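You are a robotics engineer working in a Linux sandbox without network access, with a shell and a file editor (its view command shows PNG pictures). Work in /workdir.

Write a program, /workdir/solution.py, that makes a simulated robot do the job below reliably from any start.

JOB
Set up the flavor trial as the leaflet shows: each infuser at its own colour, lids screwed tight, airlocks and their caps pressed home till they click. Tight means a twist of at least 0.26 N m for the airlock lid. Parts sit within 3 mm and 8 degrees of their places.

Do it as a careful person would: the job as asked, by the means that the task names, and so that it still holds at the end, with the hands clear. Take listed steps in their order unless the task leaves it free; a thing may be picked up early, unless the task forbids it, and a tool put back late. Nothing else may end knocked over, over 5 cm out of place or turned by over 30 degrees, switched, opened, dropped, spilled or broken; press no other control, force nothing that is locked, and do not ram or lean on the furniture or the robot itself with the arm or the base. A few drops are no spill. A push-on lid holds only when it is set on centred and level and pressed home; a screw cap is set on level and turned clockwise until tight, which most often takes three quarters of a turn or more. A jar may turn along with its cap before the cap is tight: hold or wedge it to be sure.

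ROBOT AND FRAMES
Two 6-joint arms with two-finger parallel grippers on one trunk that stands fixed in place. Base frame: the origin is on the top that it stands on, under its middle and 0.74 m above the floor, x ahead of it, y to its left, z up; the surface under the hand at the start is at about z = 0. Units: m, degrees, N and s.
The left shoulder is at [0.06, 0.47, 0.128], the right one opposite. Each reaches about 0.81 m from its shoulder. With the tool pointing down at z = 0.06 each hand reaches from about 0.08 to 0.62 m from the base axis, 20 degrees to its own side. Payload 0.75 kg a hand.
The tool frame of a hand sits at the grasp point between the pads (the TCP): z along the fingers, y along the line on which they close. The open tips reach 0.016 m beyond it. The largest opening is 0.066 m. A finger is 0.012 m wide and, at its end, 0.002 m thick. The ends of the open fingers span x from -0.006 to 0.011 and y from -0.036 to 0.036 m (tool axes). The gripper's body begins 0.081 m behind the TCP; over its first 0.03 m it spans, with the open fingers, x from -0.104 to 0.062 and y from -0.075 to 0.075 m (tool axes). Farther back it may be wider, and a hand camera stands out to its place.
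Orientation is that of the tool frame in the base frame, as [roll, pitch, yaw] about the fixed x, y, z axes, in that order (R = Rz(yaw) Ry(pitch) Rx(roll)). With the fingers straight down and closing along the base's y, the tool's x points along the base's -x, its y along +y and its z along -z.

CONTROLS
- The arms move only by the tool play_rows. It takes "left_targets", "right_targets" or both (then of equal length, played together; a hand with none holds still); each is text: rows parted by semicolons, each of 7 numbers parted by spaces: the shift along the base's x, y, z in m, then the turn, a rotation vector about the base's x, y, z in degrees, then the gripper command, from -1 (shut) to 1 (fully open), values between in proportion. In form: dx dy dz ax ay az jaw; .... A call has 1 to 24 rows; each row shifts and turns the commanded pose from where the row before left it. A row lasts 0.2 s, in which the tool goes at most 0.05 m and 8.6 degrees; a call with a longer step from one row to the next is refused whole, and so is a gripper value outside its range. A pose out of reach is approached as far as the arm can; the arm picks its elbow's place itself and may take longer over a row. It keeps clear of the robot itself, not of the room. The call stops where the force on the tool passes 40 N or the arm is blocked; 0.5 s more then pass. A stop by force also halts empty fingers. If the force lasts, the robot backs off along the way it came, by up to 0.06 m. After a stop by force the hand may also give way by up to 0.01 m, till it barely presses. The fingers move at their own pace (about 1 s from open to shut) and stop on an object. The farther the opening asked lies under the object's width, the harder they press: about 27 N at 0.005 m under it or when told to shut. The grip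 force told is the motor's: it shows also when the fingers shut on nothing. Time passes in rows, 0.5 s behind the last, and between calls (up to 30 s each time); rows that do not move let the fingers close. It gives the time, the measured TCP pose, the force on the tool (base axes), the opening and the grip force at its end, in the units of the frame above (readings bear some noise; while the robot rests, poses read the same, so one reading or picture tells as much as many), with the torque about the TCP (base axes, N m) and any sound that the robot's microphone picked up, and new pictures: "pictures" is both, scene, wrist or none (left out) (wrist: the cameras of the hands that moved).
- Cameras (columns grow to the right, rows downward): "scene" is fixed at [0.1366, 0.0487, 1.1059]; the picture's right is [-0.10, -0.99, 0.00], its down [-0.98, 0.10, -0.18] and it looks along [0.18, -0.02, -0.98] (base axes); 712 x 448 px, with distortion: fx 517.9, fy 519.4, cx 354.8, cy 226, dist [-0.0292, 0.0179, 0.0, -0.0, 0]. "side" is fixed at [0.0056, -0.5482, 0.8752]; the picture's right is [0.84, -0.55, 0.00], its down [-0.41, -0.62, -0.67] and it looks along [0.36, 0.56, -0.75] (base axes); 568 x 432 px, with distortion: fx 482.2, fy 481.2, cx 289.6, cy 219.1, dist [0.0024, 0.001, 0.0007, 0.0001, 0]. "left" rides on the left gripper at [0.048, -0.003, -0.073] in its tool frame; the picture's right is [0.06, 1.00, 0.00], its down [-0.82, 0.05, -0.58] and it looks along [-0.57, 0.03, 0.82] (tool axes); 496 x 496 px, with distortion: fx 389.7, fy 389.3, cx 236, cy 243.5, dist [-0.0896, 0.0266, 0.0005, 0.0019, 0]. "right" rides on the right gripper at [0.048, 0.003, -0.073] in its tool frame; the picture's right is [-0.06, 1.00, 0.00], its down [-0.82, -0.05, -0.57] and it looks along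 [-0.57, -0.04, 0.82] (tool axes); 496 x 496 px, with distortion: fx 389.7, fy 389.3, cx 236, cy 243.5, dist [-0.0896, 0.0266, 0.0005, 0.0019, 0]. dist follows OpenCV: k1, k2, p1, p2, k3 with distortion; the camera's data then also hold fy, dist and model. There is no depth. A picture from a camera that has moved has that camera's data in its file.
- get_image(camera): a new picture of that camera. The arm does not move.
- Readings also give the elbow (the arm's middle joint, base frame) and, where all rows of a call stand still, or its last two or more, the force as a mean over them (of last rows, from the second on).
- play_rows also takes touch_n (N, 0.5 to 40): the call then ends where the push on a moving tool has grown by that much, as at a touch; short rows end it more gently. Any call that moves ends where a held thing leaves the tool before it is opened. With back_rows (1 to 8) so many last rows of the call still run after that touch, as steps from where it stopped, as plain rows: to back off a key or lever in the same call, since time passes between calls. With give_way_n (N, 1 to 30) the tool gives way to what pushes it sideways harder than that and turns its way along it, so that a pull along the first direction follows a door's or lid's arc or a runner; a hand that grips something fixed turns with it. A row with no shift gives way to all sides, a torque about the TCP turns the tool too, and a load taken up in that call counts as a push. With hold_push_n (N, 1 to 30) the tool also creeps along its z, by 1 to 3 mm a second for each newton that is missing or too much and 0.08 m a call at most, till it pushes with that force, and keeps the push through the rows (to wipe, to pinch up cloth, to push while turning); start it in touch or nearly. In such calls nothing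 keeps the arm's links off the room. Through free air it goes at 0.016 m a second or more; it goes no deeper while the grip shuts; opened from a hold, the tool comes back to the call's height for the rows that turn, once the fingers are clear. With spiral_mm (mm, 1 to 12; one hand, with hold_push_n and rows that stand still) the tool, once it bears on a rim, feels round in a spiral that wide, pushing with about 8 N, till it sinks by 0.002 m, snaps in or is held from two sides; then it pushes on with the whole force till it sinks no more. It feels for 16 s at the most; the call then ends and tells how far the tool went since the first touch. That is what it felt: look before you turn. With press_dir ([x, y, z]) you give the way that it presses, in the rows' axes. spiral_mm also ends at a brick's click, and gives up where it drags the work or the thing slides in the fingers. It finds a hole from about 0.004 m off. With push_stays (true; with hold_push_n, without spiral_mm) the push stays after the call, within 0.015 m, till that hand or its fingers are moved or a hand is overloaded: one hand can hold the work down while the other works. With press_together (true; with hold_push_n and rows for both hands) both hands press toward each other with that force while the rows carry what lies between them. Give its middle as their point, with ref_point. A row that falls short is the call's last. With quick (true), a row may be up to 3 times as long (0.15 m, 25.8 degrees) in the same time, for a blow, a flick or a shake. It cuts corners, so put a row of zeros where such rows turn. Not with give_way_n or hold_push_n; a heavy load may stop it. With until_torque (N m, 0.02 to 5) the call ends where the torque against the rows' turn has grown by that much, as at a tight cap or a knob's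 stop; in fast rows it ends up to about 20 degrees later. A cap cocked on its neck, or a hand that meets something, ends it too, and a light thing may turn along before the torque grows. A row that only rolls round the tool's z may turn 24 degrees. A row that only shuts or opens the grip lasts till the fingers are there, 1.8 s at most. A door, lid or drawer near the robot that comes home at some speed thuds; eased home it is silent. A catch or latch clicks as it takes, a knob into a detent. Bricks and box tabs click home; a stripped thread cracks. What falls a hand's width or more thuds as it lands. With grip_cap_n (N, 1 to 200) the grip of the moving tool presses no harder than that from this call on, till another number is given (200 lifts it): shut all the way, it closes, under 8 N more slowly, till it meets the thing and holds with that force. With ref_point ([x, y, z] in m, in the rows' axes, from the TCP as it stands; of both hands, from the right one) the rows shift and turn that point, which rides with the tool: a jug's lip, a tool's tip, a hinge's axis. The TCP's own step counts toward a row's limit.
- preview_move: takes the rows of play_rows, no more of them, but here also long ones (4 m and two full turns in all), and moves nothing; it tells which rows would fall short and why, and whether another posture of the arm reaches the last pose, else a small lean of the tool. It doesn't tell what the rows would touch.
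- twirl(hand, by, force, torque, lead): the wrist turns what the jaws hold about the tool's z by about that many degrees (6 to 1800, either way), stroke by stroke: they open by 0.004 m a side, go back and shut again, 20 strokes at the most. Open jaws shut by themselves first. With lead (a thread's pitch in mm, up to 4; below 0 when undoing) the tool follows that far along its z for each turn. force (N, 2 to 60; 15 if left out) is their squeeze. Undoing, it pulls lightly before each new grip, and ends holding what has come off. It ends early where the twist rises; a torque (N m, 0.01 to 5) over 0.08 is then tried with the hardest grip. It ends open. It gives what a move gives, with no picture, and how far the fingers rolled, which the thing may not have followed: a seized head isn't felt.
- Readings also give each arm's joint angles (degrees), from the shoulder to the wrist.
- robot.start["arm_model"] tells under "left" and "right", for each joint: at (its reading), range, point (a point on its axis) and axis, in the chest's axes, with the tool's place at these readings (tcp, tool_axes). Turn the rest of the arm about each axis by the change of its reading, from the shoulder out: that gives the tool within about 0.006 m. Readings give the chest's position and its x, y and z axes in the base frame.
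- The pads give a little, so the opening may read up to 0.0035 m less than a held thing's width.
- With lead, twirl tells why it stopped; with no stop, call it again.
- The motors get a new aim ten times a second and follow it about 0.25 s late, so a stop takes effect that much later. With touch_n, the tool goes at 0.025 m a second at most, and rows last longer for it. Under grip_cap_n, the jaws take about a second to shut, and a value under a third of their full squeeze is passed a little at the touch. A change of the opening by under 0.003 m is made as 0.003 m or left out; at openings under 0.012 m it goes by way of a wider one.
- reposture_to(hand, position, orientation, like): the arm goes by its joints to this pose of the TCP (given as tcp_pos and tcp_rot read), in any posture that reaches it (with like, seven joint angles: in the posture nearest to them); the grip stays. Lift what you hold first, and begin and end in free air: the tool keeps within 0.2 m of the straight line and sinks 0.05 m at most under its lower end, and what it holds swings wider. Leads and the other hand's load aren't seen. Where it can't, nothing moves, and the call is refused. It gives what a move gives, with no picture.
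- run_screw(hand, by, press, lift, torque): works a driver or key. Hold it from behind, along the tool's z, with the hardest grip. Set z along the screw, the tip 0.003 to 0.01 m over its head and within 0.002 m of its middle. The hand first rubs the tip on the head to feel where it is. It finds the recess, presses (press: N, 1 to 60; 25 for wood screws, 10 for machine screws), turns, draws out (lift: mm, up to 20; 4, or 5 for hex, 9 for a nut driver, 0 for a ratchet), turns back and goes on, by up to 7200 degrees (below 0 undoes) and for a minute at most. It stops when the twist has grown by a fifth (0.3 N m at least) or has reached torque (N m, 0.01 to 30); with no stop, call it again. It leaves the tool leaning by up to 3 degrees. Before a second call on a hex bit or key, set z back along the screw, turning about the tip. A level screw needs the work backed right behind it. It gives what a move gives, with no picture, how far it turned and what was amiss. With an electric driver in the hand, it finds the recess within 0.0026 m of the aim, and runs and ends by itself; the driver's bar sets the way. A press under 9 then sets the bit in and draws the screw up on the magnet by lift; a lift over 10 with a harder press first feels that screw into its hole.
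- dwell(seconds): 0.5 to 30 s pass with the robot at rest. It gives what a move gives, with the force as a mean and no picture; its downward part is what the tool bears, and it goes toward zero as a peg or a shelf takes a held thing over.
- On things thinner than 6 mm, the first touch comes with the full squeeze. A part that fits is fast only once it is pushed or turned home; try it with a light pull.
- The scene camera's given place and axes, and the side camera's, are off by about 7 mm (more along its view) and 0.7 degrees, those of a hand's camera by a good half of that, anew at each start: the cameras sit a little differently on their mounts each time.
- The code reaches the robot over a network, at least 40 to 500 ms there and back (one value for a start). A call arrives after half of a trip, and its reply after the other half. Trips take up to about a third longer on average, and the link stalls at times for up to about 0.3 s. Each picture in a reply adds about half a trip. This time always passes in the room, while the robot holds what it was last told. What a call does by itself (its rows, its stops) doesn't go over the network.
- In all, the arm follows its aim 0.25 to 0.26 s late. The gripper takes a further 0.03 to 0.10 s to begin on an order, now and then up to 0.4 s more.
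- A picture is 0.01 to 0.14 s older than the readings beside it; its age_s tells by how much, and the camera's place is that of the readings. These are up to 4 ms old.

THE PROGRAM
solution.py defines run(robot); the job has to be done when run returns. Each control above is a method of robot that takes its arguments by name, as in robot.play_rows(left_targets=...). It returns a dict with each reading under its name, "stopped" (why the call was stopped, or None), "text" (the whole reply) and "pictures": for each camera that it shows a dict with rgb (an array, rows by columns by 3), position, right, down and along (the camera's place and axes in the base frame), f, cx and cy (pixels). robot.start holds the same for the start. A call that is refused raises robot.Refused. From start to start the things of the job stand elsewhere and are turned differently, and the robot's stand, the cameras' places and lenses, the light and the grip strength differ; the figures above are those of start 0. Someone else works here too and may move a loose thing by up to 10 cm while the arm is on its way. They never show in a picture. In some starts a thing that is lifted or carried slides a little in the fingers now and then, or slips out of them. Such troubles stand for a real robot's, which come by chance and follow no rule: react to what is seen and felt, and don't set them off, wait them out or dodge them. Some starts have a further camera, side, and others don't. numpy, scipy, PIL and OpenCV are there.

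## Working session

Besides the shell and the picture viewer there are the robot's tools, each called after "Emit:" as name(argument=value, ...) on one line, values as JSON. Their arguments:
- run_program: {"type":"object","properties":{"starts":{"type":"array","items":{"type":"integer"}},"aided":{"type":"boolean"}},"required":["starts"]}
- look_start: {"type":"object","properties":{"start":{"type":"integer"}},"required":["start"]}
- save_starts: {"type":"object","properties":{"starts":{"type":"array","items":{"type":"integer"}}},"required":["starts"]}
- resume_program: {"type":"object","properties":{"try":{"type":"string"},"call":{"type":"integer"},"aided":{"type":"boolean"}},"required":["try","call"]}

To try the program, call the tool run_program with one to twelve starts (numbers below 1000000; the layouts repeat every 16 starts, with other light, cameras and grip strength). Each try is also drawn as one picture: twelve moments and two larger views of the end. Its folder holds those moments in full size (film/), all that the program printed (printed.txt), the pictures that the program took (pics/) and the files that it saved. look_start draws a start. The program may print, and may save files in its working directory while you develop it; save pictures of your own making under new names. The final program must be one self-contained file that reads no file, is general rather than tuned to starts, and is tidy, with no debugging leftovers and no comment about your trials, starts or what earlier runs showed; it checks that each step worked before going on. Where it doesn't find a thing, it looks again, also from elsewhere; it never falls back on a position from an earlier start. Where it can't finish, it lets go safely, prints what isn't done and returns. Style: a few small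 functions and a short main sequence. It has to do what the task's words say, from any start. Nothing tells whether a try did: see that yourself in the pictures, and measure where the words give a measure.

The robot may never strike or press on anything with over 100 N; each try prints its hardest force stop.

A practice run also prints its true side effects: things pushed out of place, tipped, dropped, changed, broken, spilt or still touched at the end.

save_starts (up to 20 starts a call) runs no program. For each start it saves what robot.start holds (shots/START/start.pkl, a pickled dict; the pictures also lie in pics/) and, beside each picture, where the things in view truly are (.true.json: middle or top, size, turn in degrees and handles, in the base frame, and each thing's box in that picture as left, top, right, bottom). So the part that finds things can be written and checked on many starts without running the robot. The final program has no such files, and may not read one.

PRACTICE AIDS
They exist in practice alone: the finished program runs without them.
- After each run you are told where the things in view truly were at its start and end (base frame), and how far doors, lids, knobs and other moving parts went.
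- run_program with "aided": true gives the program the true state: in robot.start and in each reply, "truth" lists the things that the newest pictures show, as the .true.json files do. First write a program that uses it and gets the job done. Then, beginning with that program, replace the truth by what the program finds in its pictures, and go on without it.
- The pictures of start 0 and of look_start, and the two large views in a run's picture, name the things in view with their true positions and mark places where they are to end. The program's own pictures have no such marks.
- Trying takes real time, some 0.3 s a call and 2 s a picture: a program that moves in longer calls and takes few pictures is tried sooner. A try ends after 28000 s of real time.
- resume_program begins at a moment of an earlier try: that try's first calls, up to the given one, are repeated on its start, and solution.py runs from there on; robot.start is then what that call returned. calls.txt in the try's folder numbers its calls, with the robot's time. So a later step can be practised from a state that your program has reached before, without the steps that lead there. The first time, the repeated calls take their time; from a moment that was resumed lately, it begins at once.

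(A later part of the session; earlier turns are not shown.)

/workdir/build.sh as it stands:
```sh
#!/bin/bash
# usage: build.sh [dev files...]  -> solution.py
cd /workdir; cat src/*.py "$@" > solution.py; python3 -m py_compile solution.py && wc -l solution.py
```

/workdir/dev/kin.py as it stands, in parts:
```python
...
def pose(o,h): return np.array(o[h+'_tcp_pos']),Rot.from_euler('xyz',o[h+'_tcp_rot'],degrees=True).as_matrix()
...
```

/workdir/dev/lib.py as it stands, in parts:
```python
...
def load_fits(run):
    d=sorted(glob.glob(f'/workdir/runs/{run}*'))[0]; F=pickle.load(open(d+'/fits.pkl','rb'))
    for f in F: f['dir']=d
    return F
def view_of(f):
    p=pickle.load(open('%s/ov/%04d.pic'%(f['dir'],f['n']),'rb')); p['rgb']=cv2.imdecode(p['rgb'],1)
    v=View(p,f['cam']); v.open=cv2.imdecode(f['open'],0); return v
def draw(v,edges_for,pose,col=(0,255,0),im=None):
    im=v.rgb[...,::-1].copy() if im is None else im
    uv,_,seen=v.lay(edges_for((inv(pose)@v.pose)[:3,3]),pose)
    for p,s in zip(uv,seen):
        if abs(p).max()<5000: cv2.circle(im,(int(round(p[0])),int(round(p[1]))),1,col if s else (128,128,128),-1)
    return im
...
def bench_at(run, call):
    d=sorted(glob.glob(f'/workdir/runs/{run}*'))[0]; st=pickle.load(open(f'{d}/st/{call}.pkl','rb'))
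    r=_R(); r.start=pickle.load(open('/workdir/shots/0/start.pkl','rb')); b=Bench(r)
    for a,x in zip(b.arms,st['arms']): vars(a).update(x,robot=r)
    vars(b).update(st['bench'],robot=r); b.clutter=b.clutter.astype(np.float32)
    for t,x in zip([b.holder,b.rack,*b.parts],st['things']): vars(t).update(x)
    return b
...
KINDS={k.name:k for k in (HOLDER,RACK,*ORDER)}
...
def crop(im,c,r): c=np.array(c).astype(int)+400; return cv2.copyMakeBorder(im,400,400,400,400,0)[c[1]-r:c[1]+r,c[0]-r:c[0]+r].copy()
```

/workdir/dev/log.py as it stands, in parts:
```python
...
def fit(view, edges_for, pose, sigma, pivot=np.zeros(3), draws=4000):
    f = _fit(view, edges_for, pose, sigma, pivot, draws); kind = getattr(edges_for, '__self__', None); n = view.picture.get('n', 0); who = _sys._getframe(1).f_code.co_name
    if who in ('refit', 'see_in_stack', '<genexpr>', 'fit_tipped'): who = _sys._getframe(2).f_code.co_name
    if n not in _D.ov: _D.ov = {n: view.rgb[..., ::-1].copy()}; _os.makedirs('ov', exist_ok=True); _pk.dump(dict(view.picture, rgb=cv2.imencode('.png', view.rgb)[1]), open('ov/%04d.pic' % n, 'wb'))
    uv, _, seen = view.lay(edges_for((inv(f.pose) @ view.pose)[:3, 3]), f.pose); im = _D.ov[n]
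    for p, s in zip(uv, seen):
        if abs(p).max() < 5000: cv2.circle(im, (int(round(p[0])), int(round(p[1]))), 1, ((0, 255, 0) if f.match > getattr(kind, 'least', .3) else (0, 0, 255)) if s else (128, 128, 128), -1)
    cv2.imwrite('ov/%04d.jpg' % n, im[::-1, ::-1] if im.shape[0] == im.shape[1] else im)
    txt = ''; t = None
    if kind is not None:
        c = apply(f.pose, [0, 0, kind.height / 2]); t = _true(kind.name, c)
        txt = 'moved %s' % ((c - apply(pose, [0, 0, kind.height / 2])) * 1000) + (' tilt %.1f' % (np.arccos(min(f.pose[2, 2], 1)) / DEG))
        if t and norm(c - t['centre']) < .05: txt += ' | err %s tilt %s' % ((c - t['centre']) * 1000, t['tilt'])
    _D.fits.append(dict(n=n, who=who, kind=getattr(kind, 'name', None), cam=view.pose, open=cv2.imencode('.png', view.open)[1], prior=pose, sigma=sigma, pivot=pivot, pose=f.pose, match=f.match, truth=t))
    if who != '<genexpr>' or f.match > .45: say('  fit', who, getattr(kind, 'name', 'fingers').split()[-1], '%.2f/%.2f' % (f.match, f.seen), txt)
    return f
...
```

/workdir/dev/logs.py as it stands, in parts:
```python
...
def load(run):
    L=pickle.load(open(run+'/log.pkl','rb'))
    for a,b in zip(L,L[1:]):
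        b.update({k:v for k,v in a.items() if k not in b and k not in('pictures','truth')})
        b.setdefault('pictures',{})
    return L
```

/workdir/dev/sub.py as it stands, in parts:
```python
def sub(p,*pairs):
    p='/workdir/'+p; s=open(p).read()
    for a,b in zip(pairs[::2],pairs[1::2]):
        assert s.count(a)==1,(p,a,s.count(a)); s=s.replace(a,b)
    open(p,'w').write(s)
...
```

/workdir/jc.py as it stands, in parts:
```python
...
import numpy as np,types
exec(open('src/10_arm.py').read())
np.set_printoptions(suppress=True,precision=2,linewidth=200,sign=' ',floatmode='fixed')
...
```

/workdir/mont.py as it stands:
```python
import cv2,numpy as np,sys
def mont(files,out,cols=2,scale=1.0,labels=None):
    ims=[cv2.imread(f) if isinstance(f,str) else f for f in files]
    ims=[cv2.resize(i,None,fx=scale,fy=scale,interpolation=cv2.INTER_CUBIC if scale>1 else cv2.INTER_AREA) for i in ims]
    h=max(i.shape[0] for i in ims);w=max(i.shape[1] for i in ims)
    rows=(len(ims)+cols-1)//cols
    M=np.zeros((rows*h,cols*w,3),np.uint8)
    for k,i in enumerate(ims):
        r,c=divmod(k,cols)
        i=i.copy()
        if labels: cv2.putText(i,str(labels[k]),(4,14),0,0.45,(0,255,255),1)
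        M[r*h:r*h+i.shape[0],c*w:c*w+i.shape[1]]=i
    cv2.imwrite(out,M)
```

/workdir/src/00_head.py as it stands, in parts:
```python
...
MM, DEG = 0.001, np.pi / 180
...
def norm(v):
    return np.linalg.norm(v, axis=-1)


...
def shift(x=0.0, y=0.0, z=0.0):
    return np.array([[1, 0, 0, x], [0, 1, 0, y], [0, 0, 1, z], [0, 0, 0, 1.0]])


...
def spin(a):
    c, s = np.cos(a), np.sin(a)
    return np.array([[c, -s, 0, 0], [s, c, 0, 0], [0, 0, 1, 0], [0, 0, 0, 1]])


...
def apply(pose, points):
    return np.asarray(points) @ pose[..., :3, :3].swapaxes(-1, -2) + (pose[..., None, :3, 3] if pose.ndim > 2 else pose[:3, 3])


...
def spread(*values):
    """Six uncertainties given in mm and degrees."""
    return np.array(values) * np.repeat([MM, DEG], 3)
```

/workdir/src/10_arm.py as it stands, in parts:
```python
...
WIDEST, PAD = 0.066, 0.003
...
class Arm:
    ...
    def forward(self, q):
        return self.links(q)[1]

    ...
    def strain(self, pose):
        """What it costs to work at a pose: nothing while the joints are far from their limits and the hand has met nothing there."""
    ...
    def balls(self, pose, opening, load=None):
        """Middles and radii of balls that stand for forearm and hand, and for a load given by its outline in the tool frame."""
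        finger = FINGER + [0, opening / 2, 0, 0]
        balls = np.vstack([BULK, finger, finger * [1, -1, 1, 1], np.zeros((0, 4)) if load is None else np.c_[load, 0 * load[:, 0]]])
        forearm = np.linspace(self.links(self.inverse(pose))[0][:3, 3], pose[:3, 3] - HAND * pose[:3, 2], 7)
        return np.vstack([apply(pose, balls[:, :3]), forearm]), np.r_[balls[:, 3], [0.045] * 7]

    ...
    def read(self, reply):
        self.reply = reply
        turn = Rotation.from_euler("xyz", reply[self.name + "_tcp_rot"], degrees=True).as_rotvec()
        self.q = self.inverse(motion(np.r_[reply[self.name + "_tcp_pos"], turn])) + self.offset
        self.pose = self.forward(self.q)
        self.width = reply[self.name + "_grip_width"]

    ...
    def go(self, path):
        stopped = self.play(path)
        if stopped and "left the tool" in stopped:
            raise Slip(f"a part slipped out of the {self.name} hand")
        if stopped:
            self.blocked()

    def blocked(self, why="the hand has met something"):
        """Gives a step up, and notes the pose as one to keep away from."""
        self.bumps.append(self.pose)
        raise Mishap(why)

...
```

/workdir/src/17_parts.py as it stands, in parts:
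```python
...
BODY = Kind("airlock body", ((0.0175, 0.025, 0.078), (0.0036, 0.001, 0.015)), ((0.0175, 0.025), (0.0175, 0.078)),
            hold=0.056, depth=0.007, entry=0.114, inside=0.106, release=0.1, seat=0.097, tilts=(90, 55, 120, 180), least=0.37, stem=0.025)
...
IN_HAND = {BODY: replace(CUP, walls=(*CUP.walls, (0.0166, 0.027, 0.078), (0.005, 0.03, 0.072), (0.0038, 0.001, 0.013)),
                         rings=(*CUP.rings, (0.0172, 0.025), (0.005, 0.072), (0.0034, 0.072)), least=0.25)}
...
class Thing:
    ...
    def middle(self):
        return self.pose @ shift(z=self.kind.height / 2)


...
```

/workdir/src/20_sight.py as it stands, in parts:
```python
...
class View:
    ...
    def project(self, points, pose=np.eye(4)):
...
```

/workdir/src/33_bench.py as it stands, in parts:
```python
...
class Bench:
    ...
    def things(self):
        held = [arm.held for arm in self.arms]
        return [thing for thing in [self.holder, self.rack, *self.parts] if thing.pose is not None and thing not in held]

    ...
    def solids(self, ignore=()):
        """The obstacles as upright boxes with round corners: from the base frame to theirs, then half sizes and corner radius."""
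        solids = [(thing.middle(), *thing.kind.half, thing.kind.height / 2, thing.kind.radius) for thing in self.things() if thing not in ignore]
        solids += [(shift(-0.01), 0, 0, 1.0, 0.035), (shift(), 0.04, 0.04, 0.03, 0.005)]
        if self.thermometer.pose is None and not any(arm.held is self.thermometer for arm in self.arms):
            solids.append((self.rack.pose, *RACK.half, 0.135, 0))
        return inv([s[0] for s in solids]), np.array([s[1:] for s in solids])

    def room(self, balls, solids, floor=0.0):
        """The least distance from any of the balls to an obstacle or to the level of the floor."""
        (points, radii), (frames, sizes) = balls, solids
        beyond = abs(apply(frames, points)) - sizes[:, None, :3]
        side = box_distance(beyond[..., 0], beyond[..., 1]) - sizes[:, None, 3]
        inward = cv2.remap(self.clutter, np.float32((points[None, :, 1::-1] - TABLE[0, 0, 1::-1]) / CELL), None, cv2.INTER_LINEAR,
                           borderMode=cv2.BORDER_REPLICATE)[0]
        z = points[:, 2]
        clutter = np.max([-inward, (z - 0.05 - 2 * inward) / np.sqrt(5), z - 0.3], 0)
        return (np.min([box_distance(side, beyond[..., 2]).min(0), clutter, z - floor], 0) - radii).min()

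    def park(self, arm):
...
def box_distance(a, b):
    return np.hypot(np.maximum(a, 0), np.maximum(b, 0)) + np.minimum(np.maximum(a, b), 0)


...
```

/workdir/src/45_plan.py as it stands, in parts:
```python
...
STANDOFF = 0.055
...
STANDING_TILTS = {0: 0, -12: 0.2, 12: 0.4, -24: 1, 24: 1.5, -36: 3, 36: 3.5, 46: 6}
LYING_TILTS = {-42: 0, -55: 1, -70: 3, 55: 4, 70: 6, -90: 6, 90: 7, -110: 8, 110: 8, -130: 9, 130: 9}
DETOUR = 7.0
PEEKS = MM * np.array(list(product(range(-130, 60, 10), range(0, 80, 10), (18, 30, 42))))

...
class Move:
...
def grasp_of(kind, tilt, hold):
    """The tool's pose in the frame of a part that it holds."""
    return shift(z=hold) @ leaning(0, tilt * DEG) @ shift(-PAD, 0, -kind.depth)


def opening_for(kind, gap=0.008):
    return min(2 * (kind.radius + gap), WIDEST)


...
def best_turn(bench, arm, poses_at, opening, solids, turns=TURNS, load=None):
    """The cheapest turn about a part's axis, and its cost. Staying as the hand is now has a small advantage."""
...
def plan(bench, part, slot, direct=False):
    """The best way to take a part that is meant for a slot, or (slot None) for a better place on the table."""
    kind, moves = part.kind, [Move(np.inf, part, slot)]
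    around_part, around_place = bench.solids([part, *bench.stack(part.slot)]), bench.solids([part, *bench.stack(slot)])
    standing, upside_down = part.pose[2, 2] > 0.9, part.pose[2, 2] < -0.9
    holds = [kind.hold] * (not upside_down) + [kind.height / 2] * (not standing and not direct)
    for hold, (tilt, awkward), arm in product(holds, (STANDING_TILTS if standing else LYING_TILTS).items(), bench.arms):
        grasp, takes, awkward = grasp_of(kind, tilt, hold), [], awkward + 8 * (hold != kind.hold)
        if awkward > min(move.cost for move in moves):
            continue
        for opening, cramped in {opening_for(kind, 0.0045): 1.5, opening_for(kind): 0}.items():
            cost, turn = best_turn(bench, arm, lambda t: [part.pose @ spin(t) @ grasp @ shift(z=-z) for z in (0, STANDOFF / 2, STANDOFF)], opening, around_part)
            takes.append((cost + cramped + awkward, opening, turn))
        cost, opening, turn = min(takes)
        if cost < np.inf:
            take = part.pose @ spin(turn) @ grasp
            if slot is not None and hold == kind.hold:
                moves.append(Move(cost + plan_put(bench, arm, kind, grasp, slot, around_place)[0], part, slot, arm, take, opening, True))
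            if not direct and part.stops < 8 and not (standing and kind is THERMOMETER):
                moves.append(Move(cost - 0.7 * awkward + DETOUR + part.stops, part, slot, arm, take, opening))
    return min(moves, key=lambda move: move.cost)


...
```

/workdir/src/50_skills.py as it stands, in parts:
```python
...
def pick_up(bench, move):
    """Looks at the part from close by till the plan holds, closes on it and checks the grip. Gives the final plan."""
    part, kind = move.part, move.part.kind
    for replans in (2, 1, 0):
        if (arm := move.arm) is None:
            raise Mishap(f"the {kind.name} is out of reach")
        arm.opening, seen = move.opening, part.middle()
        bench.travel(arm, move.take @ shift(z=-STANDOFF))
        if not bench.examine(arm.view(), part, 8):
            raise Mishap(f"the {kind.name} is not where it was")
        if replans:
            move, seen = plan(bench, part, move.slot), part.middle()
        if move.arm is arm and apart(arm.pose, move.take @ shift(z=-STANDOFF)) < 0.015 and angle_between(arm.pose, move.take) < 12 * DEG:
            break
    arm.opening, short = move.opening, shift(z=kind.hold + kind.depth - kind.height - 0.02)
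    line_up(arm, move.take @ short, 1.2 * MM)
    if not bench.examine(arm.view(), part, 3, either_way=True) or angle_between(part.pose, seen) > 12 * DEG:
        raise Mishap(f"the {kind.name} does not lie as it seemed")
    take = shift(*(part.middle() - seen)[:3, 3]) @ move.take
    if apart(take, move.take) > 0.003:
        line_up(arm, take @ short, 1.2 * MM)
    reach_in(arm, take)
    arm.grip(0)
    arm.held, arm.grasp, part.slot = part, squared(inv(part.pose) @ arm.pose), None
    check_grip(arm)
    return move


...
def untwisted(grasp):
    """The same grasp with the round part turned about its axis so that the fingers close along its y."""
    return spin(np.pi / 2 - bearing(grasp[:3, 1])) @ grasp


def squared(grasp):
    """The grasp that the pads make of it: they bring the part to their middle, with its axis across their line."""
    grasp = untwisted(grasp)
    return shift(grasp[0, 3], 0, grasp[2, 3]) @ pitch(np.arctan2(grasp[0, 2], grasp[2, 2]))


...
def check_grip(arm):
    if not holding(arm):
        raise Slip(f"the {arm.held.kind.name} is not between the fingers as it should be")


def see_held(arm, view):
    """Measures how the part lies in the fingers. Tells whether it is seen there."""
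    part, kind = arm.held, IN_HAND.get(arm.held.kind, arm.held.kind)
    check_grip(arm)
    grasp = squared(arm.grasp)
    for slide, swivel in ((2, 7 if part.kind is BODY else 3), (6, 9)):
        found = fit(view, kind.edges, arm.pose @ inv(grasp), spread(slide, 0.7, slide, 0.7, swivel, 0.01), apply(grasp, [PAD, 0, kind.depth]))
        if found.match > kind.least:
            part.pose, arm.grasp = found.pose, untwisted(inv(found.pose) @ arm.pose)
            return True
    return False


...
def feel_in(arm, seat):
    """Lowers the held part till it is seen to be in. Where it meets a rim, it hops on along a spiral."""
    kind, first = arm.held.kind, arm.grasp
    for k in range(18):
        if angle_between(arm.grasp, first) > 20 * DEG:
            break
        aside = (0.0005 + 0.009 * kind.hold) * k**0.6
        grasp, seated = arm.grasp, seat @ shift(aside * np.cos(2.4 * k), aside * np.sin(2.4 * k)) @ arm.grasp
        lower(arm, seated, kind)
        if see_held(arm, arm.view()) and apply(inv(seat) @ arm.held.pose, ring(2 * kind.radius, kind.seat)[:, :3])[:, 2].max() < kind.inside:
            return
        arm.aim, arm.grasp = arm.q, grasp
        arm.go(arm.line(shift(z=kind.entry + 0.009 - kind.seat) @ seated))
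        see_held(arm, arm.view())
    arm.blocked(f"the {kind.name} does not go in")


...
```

View /workdir/runs/051_start152/film.png

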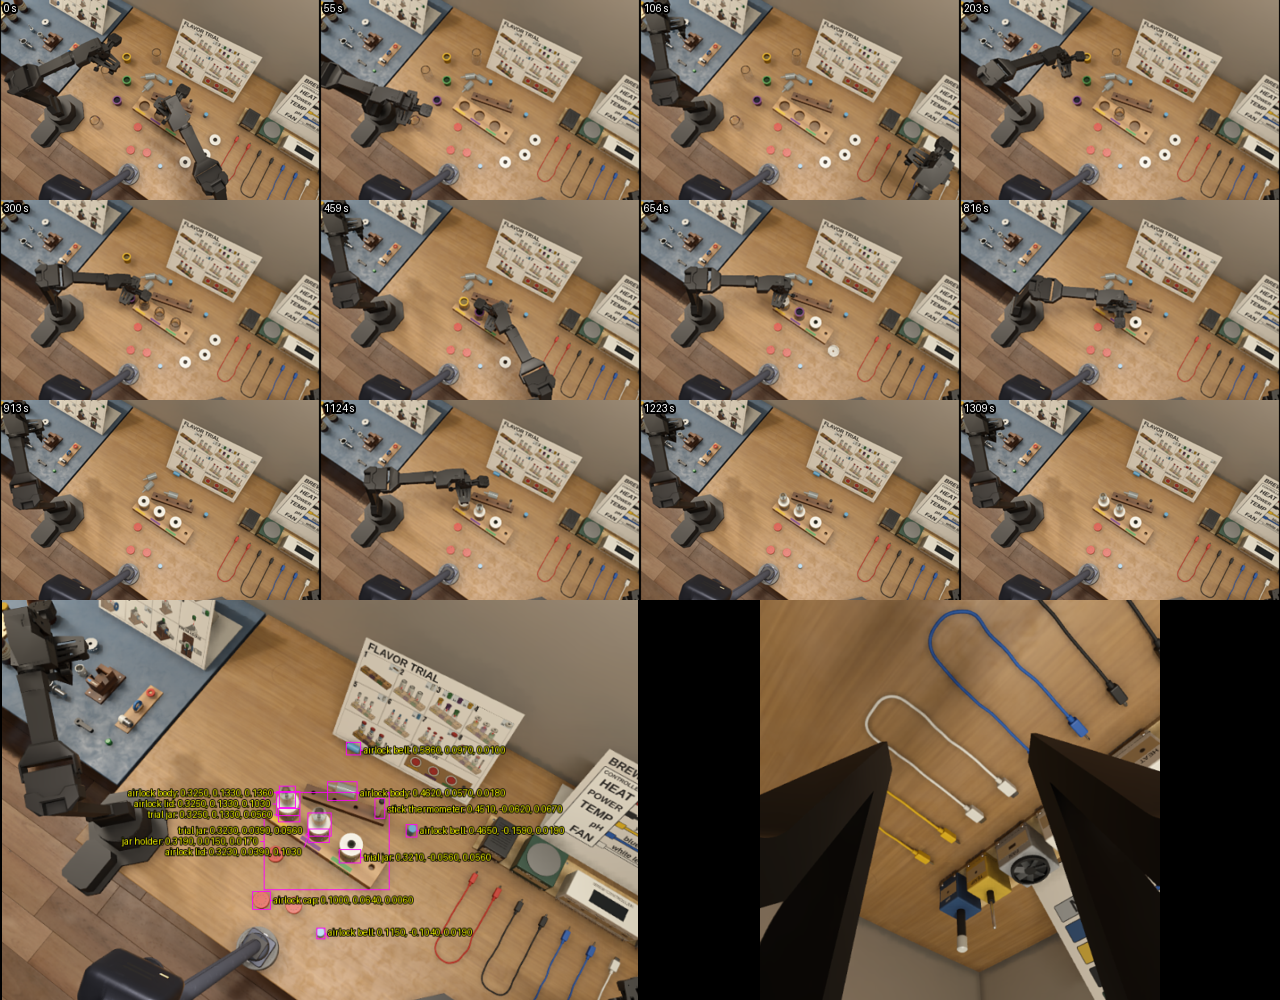

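```bash
cd /workdir && cat > dev/t66.py <<'E'
exec(open('/workdir/dev/lib.py').read())
import os
run=sys.argv[1]; call=max(c for c in (int(f[:-4]) for f in os.listdir(glob.glob('/workdir/runs/'+run)[0]+'/st')) if c<=int(sys.argv[2]))
b=bench_at(run,call); b.tried=[]
for a in b.arms: a.bumps=[]
at=np.array(eval(sys.argv[3]))/1000
part=min((t for t in b.parts if t.pose is not None and t.slot is None),key=lambda t:norm(t.middle()[:2,3]-at)); kind=part.kind
print(call,kind.name,part.middle()[:3,3]*1000,part.pose[:3,2])
others=[t for t in b.things() if t is not part]; solids=b.solids([part])
for arm in b.arms:
  for tilt in (STANDING_TILTS if part.pose[2,2]>.9 else LYING_TILTS):
    for hold in (kind.hold,kind.height/2):
      g=grasp_of(kind,tilt,hold); o=opening_for(kind,.0045)
      P=lambda t:[part.pose@spin(t)@g@shift(z=-z) for z in (0,STANDOFF/2,STANDOFF)]
      c,t=best_turn(b,arm,P,o,solids)
      if c<80:
        R={x.kind.name:min(b.room(arm.balls(p,o),b.solids([y for y in b.things() if y is not x]),-1) for p in P(t)) for x in others}
        print(arm.name,tilt,'hold %.0f'%(hold*1000),'cost %.1f strain %.1f'%(c,max(arm.strain(p) for p in P(t))),'z',(P(t)[0][:3,2]).round(1),{k:round(v*1000) for k,v in R.items() if v<.012})
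m=plan(b,part,2); print('plan',m.cost,m.direct,m.arm and m.arm.name,m.take is not None and m.take[:3,2])
E
timeout 200 python3 dev/t66.py 051_start152 735 464,54; timeout 200 python3 dev/t66.py 051_start145 560 470,-71
```

```text
735 airlock body [464.   54.2  15.7] [ 0.2 -1.  -0. ]
left -90 hold 56 cost 33.0 strain 0.6 z [ 0.3  0.1 -0.9] {'rack': -10, 'airlock body': 4, 'jar': -3}
left -90 hold 39 cost 27.6 strain 1.1 z [ 0.2  0.1 -1. ] {'rack': -8}
left 90 hold 56 cost 33.8 strain 1.1 z [ 0.3  0.1 -0.9] {'rack': -11, 'airlock body': 11, 'jar': -1, 'thermometer': -2}
left 90 hold 39 cost 28.1 strain 1.8 z [ 0.2  0.1 -1. ] {'rack': -8, 'thermometer': -3}
left -110 hold 56 cost 21.3 strain 0.0 z [-0.1 -0.3 -0.9] {'rack': -6, 'airlock bell': 6}
left -110 hold 39 cost 21.8 strain 0.0 z [-0.1 -0.3 -0.9] {'rack': -6, 'airlock bell': 8}
left 110 hold 56 cost 21.2 strain 0.1 z [-0.1 -0.3 -0.9] {'rack': -6}
left 110 hold 39 cost 21.7 strain 0.0 z [-0.1 -0.3 -0.9] {'rack': -6, 'airlock bell': 7}
left -130 hold 56 cost 24.1 strain 0.2 z [-0.1 -0.7 -0.7] {'rack': -7, 'airlock bell': -2}
left -130 hold 39 cost 22.5 strain 0.1 z [ 0.  -0.6 -0.8] {'rack': -7, 'airlock bell': 6}
left 130 hold 56 cost 21.2 strain 0.1 z [ 0.  -0.6 -0.8] {'rack': -6, 'airlock bell': 2}
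left 130 hold 39 cost 21.8 strain 0.1 z [ 0.  -0.6 -0.8] {'rack': -6, 'airlock bell': 8}
right -42 hold 56 cost 28.6 strain 0.3 z [-0.2  0.7 -0.6] {'rack': -8, 'thermometer': -9}
right -42 hold 39 cost 39.7 strain 1.0 z [-0.2  0.7 -0.6] {'rack': -8, 'thermometer': -13}
right -55 hold 56 cost 37.8 strain 1.9 z [-0.1  0.6 -0.8] {'rack': -8, 'thermometer': -12}
right -55 hold 39 cost 31.8 strain 4.8 z [-0.1  0.6 -0.8] {'rack': -8, 'thermometer': -5}
right -70 hold 56 cost 29.0 strain 1.2 z [ 0.1  0.4 -0.9] {'rack': -8, 'thermometer': -9}
right -70 hold 39 cost 32.9 strain 0.0 z [ 0.2  0.4 -0.9] {'rack': -9, 'jar': 9, 'thermometer': -11}
right 55 hold 56 cost 40.0 strain 1.5 z [-0.1  0.6 -0.8] {'rack': -8, 'thermometer': -13}
right 55 hold 39 cost 30.7 strain 3.7 z [-0.1  0.6 -0.8] {'rack': -8, 'thermometer': -8}
right 70 hold 56 cost 30.4 strain 0.8 z [ 0.1  0.4 -0.9] {'rack': -9, 'thermometer': -8}
right 70 hold 39 cost 32.1 strain 2.4 z [ 0.1  0.4 -0.9] {'rack': -9, 'thermometer': -9}
right -90 hold 56 cost 43.6 strain 11.3 z [ 0.3  0.1 -0.9] {'rack': -10, 'airlock body': 4, 'jar': -3}
right -90 hold 39 cost 60.4 strain 1.4 z [ 0.5  0.2 -0.9] {'holder': -2, 'rack': -10, 'airlock body': -13, 'jar': -18}
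right 90 hold 56 cost 36.6 strain 3.7 z [ 0.3  0.1 -0.9] {'rack': -11, 'jar': -1, 'thermometer': -2}
right 90 hold 39 cost 59.0 strain 0.8 z [ 0.5  0.2 -0.9] {'holder': -1, 'rack': -10, 'jar': -18, 'thermometer': -4}
plan 31.11492385357696 True right [-0.2  0.7 -0.6]
551 airlock body [486.9 -70.9  15.3] [-0.7 -0.7  0. ]
left -70 hold 56 cost 55.6 strain 3.4 z [ 0.7 -0.2 -0.7] {'holder': -5, 'rack': -9, 'lid': -13, 'infuser': -7, 'jar': -7, 'thermometer': -10}
left -70 hold 39 cost 56.2 strain 1.8 z [ 0.7 -0.2 -0.7] {'holder': 3, 'rack': -13, 'lid': -8, 'infuser': -5, 'jar': -2, 'thermometer': -8}
left 70 hold 56 cost 71.2 strain 4.7 z [ 0.7 -0.2 -0.7] {'holder': -9, 'rack': -10, 'lid': -11, 'infuser': -17, 'jar': -17, 'thermometer': -8}
left 70 hold 39 cost 73.0 strain 2.7 z [ 0.7 -0.2 -0.7] {'holder': -9, 'rack': -13, 'lid': -9, 'infuser': -18, 'jar': -15, 'thermometer': -5}
left -90 hold 56 cost 28.1 strain 3.7 z [ 0.4 -0.3 -0.9] {'rack': 5, 'lid': 9, 'thermometer': -6}
left -90 hold 39 cost 9.6 strain 2.6 z [ 0.4 -0.3 -0.9] {'rack': 8, 'thermometer': 10}
left 90 hold 56 cost 29.5 strain 4.8 z [ 0.4 -0.3 -0.9] {'rack': 1, 'lid': 7, 'infuser': -3, 'jar': -1, 'thermometer': -3}
left 90 hold 39 cost 30.9 strain 2.9 z [ 0.4 -0.3 -0.9] {'rack': 7, 'infuser': -3, 'jar': -1, 'thermometer': -8}
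left -110 hold 56 cost 57.3 strain 0.0 z [ 0.2 -0.7 -0.7] {'holder': -15, 'rack': -15, 'lid': -15, 'infuser': -15, 'airlock cap': -15, 'airlock body': -15, 'airlock bell': -15, 'jar': -15, 'thermometer': -15}
left 110 hold 56 cost 23.5 strain 2.2 z [ 0.1 -0.6 -0.8] {'rack': 3, 'infuser': 3, 'jar': 5, 'thermometer': -4}
left 110 hold 39 cost 14.6 strain 1.8 z [ 0.1 -0.6 -0.8] {'rack': 8, 'thermometer': 2}
left 130 hold 56 cost 35.6 strain 1.5 z [-0.1 -0.8 -0.6] {'holder': 9, 'rack': -6, 'lid': 9, 'infuser': 9, 'airlock cap': 9, 'airlock body': 9, 'airlock bell': 9, 'jar': 9, 'thermometer': 9}
left 130 hold 39 cost 29.0 strain 1.5 z [-0.1 -0.8 -0.6] {'holder': -2, 'rack': -3, 'lid': -2, 'infuser': -2, 'airlock cap': -2, 'airlock body': -2, 'airlock bell': -2, 'jar': -2, 'thermometer': -2}
right -42 hold 56 cost 31.6 strain 1.4 z [ 0.3  0.7 -0.6] {'rack': 9, 'thermometer': -10}
right -42 hold 39 cost 28.5 strain 0.9 z [ 0.2  0.8 -0.6] {'holder': 7, 'rack': 4, 'lid': 7, 'infuser': 7, 'airlock cap': 7, 'airlock body': 7, 'airlock bell': 7, 'jar': 7, 'thermometer': -7}
right -55 hold 56 cost 25.3 strain 0.5 z [ 0.4  0.4 -0.8] {'infuser': 10, 'jar': 11, 'thermometer': -8}
right -55 hold 39 cost 26.7 strain 0.1 z [ 0.2  0.6 -0.8] {'holder': 1, 'rack': 1, 'lid': 1, 'infuser': 1, 'airlock cap': 1, 'airlock body': 1, 'airlock bell': 1, 'jar': 1, 'thermometer': -8}
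right -70 hold 56 cost 16.2 strain 0.0 z [ 0.2  0.2 -0.9] {'thermometer': -4}
right -70 hold 39 cost 4.1 strain 0.0 z [ 0.2  0.2 -0.9] {'thermometer': 5}
right 55 hold 56 cost 25.0 strain 1.8 z [ 0.4  0.4 -0.8] {'holder': -7, 'rack': 7, 'infuser': 9, 'jar': 9, 'thermometer': -6}
right 55 hold 39 cost 26.1 strain 0.1 z [ 0.2  0.6 -0.8] {'holder': -5, 'rack': 3, 'lid': 3, 'infuser': 3, 'airlock cap': 3, 'airlock body': 3, 'airlock bell': 3, 'jar': 3, 'thermometer': -8}
right 70 hold 56 cost 26.3 strain 0.1 z [-0.1  0.6 -0.8] {'holder': -6, 'rack': -6, 'lid': -6, 'infuser': -6, 'airlock cap': -6, 'airlock body': -6, 'airlock bell': -6, 'jar': -6, 'thermometer': -6}
right 70 hold 39 cost 10.4 strain 0.8 z [ 0.1  0.4 -0.9] {'holder': 4, 'rack': 4, 'lid': 4, 'infuser': 4, 'airlock cap': 4, 'airlock body': 4, 'airlock bell': 4, 'jar': 4, 'thermometer': 0}
right -90 hold 56 cost 23.8 strain 2.1 z [ 0.1 -0.1 -1. ] {'holder': 6, 'rack': 6, 'lid': 6, 'infuser': 6, 'airlock cap': 6, 'airlock body': 6, 'airlock bell': 6, 'jar': 6, 'thermometer': -6}
right 90 hold 56 cost 21.0 strain 7.3 z [-0.1  0.1 -1. ] {'holder': -2, 'rack': -2, 'lid': -2, 'infuser': -2, 'airlock cap': -2, 'airlock body': -2, 'airlock bell': -2, 'jar': -2, 'thermometer': -2}
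plan 14.373435278694636 False right [ 0.2  0.2 -0.9]
```

```bash
cd /workdir && cat > dev/t67.py <<'E'
exec(open('/workdir/dev/lib.py').read())
# foot height and place of the held part after each hop, for puts with more than N hops
import re
N=int(sys.argv[1])
for d in sorted(sum((glob.glob(f'/workdir/runs/{r}_start*') for r in sys.argv[2].split(',')),[])):
    L=open(d+'/dev.txt').read().splitlines(); groups=[];cur=[]
    for l in L:
        if '] lower ->' in l: cur.append(int(l.split()[0][1:-1])+1)
        if ('pick_up' in l or 'END' in l) and cur: groups.append(cur); cur=[]
    groups=[g for g in groups if len(g)>=N]
    if not groups: continue
    F=pickle.load(open(d+'/fits.pkl','rb'))
    for g in groups:
        H=[[f for f in F if f['n']==n and f['who']=='see_held'] for n in g]; H=[h[-1] for h in H if h]
        if not H or H[0]['kind'].split()[-1] not in sys.argv[3]: continue
        k=KINDS[H[0]['kind']]; P=[f for f in F if f['n']<g[0] and f['who']=='see_place' and f['kind']!='holder']
        base=P[-1]; ref=apply(base['pose'],[0,0,k.entry-KINDS[base['kind']].seat])
        print(d[-12:],g[0],k.name,' '.join('(%.0f,%.0f|%.1f+%.1f)'%(*((h['pose'][:3,3]-ref)*1000),2000*k.radius*norm(h['pose'][:2,2])) for h in H))
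E
timeout 500 python3 dev/t67.py 3 046,047,048,050,051 lid,cap
```

```text
/046_start69 471 lid (0,5|0.5+1.5) (-1,2|0.7+0.4) (1,2|-1.4+4.4) (-2,3|1.0+0.4) (-1,-1|-0.7+0.6) (1,3|0.6+0.3) (-2,1|1.1+0.6) (1,1|-2.2+0.5) (-1,3|0.9+0.2) (-1,-1|0.5+0.6) (1,2|-0.1+1.4) (-1,1|0.9+0.7) (-1,-0|-0.1+0.8) (0,2|0.1+2.1) (-2,1|0.8+0.8) (1,2|-0.3+0.3) (-2,4|1.2+0.8) (0,-1|-0.4+0.8)
/046_start77 387 lid (-1,0|-0.8+0.6) (-2,1|-0.2+0.8) (-1,-1|-3.6+0.4)
/047_start81 1053 airlock cap (-0,-1|-1.4+3.4) (-0,-1|-0.8+3.6) (0,-0|-7.0+0.1)
/047_start84 402 lid (-0,2|-0.9+4.5) (-0,0|-2.1+1.3) (0,1|-6.1+1.2)
/047_start84 908 airlock cap (-1,1|-0.6+1.1) (-1,-1|-0.5+3.2) (-1,-3|-3.2+0.7) (1,1|-2.1+0.6) (-1,-3|-3.9+0.4)
/047_start91 960 airlock cap (-1,2|-2.5+6.4) (-0,1|-3.1+2.2) (-1,2|-2.4+0.6) (1,1|-8.0+0.3)
/047_start92 819 airlock cap (-0,-1|-1.9+1.2) (-0,-2|-1.6+1.3) (0,-1|-6.7+0.4)
048_start100 910 airlock cap (0,0|-1.6+2.4) (0,2|0.8+0.4) (0,2|0.7+0.7) (0,0|-6.7+0.1)
/048_start96 488 lid (0,0|-3.2+4.2) (-0,1|-4.7+8.6) (0,1|-2.0+5.0) (-1,2|-0.8+3.4) (-0,-1|-1.0+1.1) (2,3|3.2+1.9) (-2,-1|2.1+2.7) (1,-1|2.8+0.5) (-1,2|2.2+0.8) (-2,-1|2.4+0.7) (2,2|2.6+0.8) (-2,2|1.7+0.5) (1,-2|2.0+2.3) (-2,2|2.5+0.7) (-2,-1|2.1+0.2) (3,0|3.1+2.4) (-1,3|2.9+0.9) (-2,-2|3.4+1.1)
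/048_start96 1046 airlock cap (-1,-3|-3.8+1.9) (-1,-2|1.8+0.4) (-0,-3|-7.6+0.5)
/048_start96 1144 airlock cap (-1,0|-0.8+0.5) (-0,1|-1.0+0.6) (0,0|-8.3+0.3)
050_start130 1004 airlock cap (-1,-2|-1.2+1.8) (-2,0|-1.0+2.2) (-0,-1|-6.9+0.1)
050_start141 387 lid (-0,-0|-5.4+6.5) (-0,1|0.2+0.6) (1,-0|-7.0+1.4)
051_start144 577 lid (1,1|6.0+0.2) (0,2|-2.6+5.5) (1,1|0.8+0.5) (0,3|-1.0+0.6) (-0,0|-6.6+0.2)
051_start150 904 airlock cap (1,0|-0.8+2.8) (-0,-0|-1.9+0.3) (-1,0|-8.1+0.2)
051_start154 1472 airlock cap (-1,1|0.4+1.0) (0,1|0.8+0.3) (-0,1|1.1+0.1) (-1,1|0.8+0.1) (-0,2|1.2+0.3) (-1,-3|-1.9+0.5) (1,1|1.0+0.3) (-1,1|0.9+0.5) (-0,-1|-2.6+0.6) (1,2|1.1+0.9) (-4,-0|0.4+0.4) (3,0|0.9+0.3) (-2,4|1.1+0.7) (0,0|-2.5+0.8) (1,2|1.1+0.8) (-5,2|1.0+0.6) (0,-2|-1.8+0.1) (-0,4|1.2+0.3)
051_start158 961 airlock cap (-0,-1|-3.3+6.3) (-1,-2|-1.8+4.5) (1,-0|-7.9+1.9)
```

```bash
cd /workdir && for r in 046 047 048 049 050 051; do echo -n "$r ok: "; grep -h "pick_up -> " runs/${r}_*/dev.txt | sed 's/.*cost \([0-9.inf]*\).*/\1/' | sort -g | tail -8 | tr '\n' ' '; echo -n " | tried: "; grep -h "pick_up [a-z]" runs/${r}_*/dev.txt | sed 's/.*cost \([0-9.inf]*\).*/\1/' | sort -gu | tail -10 | tr '\n' ' '; echo; done; grep -h "pick_up -> " runs/04[6-9]_*/dev.txt runs/05*/dev.txt | awk '{for(i=1;i<NF;i++) if($i=="cost" && $(i+1)>30) print}' | cut -c1-130
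```

```text
046 ok: 9.6 9.8 10.1 10.7 11.6 15.9 20.7 25.9  | tried: 11.4 11.6 11.9 12.3 12.5 14.8 18.9 20.2 20.6 24.8 
047 ok: 9.2 9.2 9.5 9.9 13.1 16.4 19.9 20.4  | tried: 10.6 11.1 11.6 14.7 15.8 19.2 21.1 21.6 27.4 91.1 
048 ok: 9.7 10.0 11.3 12.0 13.7 18.1 21.0 29.0  | tried: 10.2 10.3 10.6 12.2 14.0 18.3 20.0 20.7 29.4 145.9 
049 ok: 10.3 11.6 13.1 16.1 16.1 19.5 30.4 36.0  | tried: 38.9 40.5 188.7 286.2 287.8 367.0 383.5 385.7 404.6 408.4 
050 ok: 8.7 9.5 9.5 10.4 10.8 17.1 19.5 22.1  | tried: 8.6 8.7 10.2 10.6 11.7 13.0 17.6 21.3 22.0 23.2 
051 ok: 14.9 15.3 16.1 17.1 17.5 19.4 19.8 37.8  | tried: 94.7 95.8 107.7 108.2 127.7 130.8 155.5 177.6 220.9 306.2 
[315] pick_up -> infuser left slot 0 tilt 130 head 41 open 64 cost 36.0 turn False at [499.7 206.4  22.3] F [-4.3  3.9  1.7] Mz -0
[957] pick_up -> airlock body left slot 0 tilt -70 head -99 open 44 cost 30.4 turn True at [292.1 118.1  18.7] F [-4.1  5.7  3.1] 
[713] pick_up -> airlock body left slot 2 tilt -90 head -93 open 44 cost 37.8 turn False at [541.9  35.1  15.8] F [ 1.  -1.7  2.2]
```

```bash
cd /workdir && cp -r src old/src_051 && python3 - <<'E'
exec(open('/workdir/dev/sub.py').read())
sub('src/10_arm.py','''        if stopped:
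            self.blocked()
''','''        if stopped:
            self.bumps.append(self.forward(path[-1]))
            self.blocked()
''')
sub('src/33_bench.py','''        """The least distance from any of the balls to an obstacle or to the level of the floor."""''',
'''        """The least distance from any of the balls to an obstacle or the floor. An overlap counts more the deeper under a top it is."""''',
'''        side = box_distance(beyond[..., 0], beyond[..., 1]) - sizes[:, None, 3]
''','''        gaps = box_distance(box_distance(beyond[..., 0], beyond[..., 1]) - sizes[:, None, 3], beyond[..., 2]) - radii
        gaps *= 1 + (gaps < 0) * np.maximum(-beyond[..., 2], 0) / 0.03
''','''        return (np.min([box_distance(side, beyond[..., 2]).min(0), clutter, z - floor], 0) - radii).min()
''','''        return min(gaps.min(), (np.minimum(clutter, z - floor) - radii).min())
''')
sub('src/45_plan.py','DETOUR = 7.0\n','DETOUR, HOPELESS = 7.0, 80.0\n','[Move(np.inf, part, slot)]','[Move(HOPELESS, part, slot)]')
sub('src/50_skills.py','''        if (arm := move.arm) is None:
''','''        if (arm := move.arm) is None:
            part.slot = part.pose = None
''','''    part, kind = arm.held, IN_HAND.get(arm.held.kind, arm.held.kind)
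    check_grip(arm)
    grasp = squared(arm.grasp)
    for slide, swivel in ((2, 7 if part.kind is BODY else 3), (6, 9)):
        found = fit(view, kind.edges, arm.pose @ inv(grasp), spread(slide, 0.7, slide, 0.7, swivel, 0.01), apply(grasp, [PAD, 0, kind.depth]))
        if found.match > kind.least:
            part.pose, arm.grasp = found.pose, untwisted(inv(found.pose) @ arm.pose)
            return True
    return False
''','''    def within(slide, swivel):
        return fit(view, kind.edges, arm.pose @ inv(grasp), spread(slide, 0.7, slide, 0.7, swivel, 0.01), apply(grasp, [PAD, 0, kind.depth]))

    part, kind, grasp = arm.held, IN_HAND.get(arm.held.kind, arm.held.kind), squared(arm.grasp)
    check_grip(arm)
    found = within(2, 7 if part.kind is BODY else 3)
    if found.match < kind.least and (slid := within(6, 9)).match > found.match + 0.05:
        found = slid
    seen = found.match > kind.least * (0.6 if kind.glass else 1)
    if seen:
        part.pose, arm.grasp = found.pose, untwisted(inv(found.pose) @ arm.pose)
    return seen
''','''        aside = (0.0005 + 0.009 * kind.hold) * k**0.6
''','''        aside, inside = (0.0005 + 0.009 * kind.hold) * k**0.6, kind.inside + 0.15 * MM * k
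''','[:, 2].max() < kind.inside:','[:, 2].max() < inside:')
E
sed -i "s/if who in ('refit', 'see_in_stack', '<genexpr>', 'fit_tipped')/if who in ('refit', 'see_in_stack', '<genexpr>', 'fit_tipped', 'within')/" dev/log.py
./build.sh; timeout 200 python3 dev/t66.py 051_start152 735 464,54 | tail -1; timeout 200 python3 dev/t66.py 051_start145 560 470,-71 | tail -1
```

```text
1472 solution.py
plan 37.02223415267537 False left [-0.1 -0.3 -0.9]
plan 14.373435278694636 False right [ 0.2  0.2 -0.9]
```

```bash
cd /workdir && cat > dev/t68.py <<'E'
exec(open('/workdir/dev/lib.py').read())
ims=[];lab=[]
for run,n in (('046_start72',646),('047_start90',695),('047_start91',114),('047_start94',769),('048_start106',695),('050_start136',636),('050_start138',697),('051_start158',725)):
    f=[f for f in load_fits(run) if f['n']==n and f['who']=='see_held'][0]; v=view_of(f)
    c=v.project([[0,0,.04]],f['pose'])[0]
    ims.append(cv2.resize(crop(draw(v,IN_HAND[BODY].edges,f['pose']),c,150)[::-1,::-1],(360,360),interpolation=cv2.INTER_CUBIC)); lab.append('%s %.2f'%(run[9:],f['match']))
mont(ims,'v/a.png',cols=4,labels=lab)
E
timeout 300 python3 dev/t68.py
```

```text
(no output)
```

View /workdir/v/a.png

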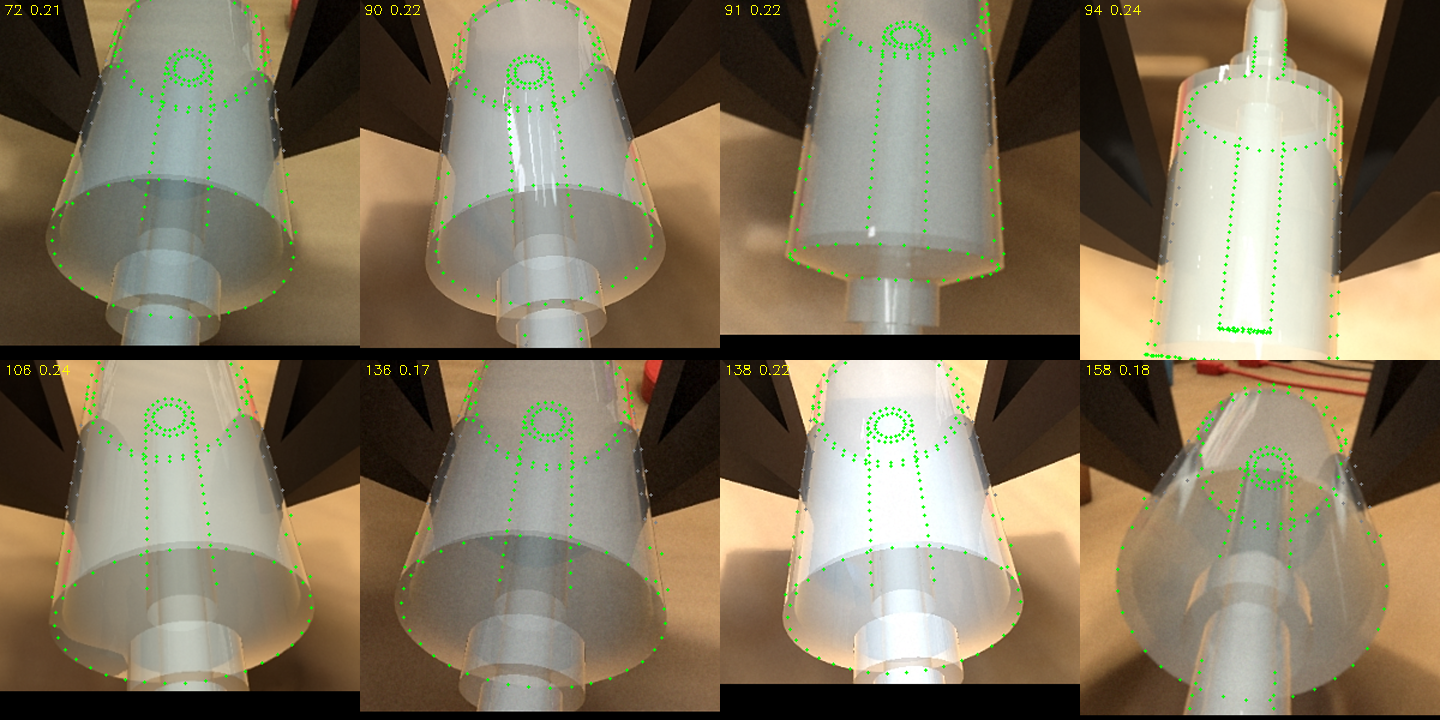

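```bash
cd /workdir && echo '{"mishaps":14}' > dev/cfg.json && ./build.sh dev/log.py; df -h /workdir | tail -1
```

```text
1613 solution.py
/dev/vda        252G   15G   67G  19% /
```

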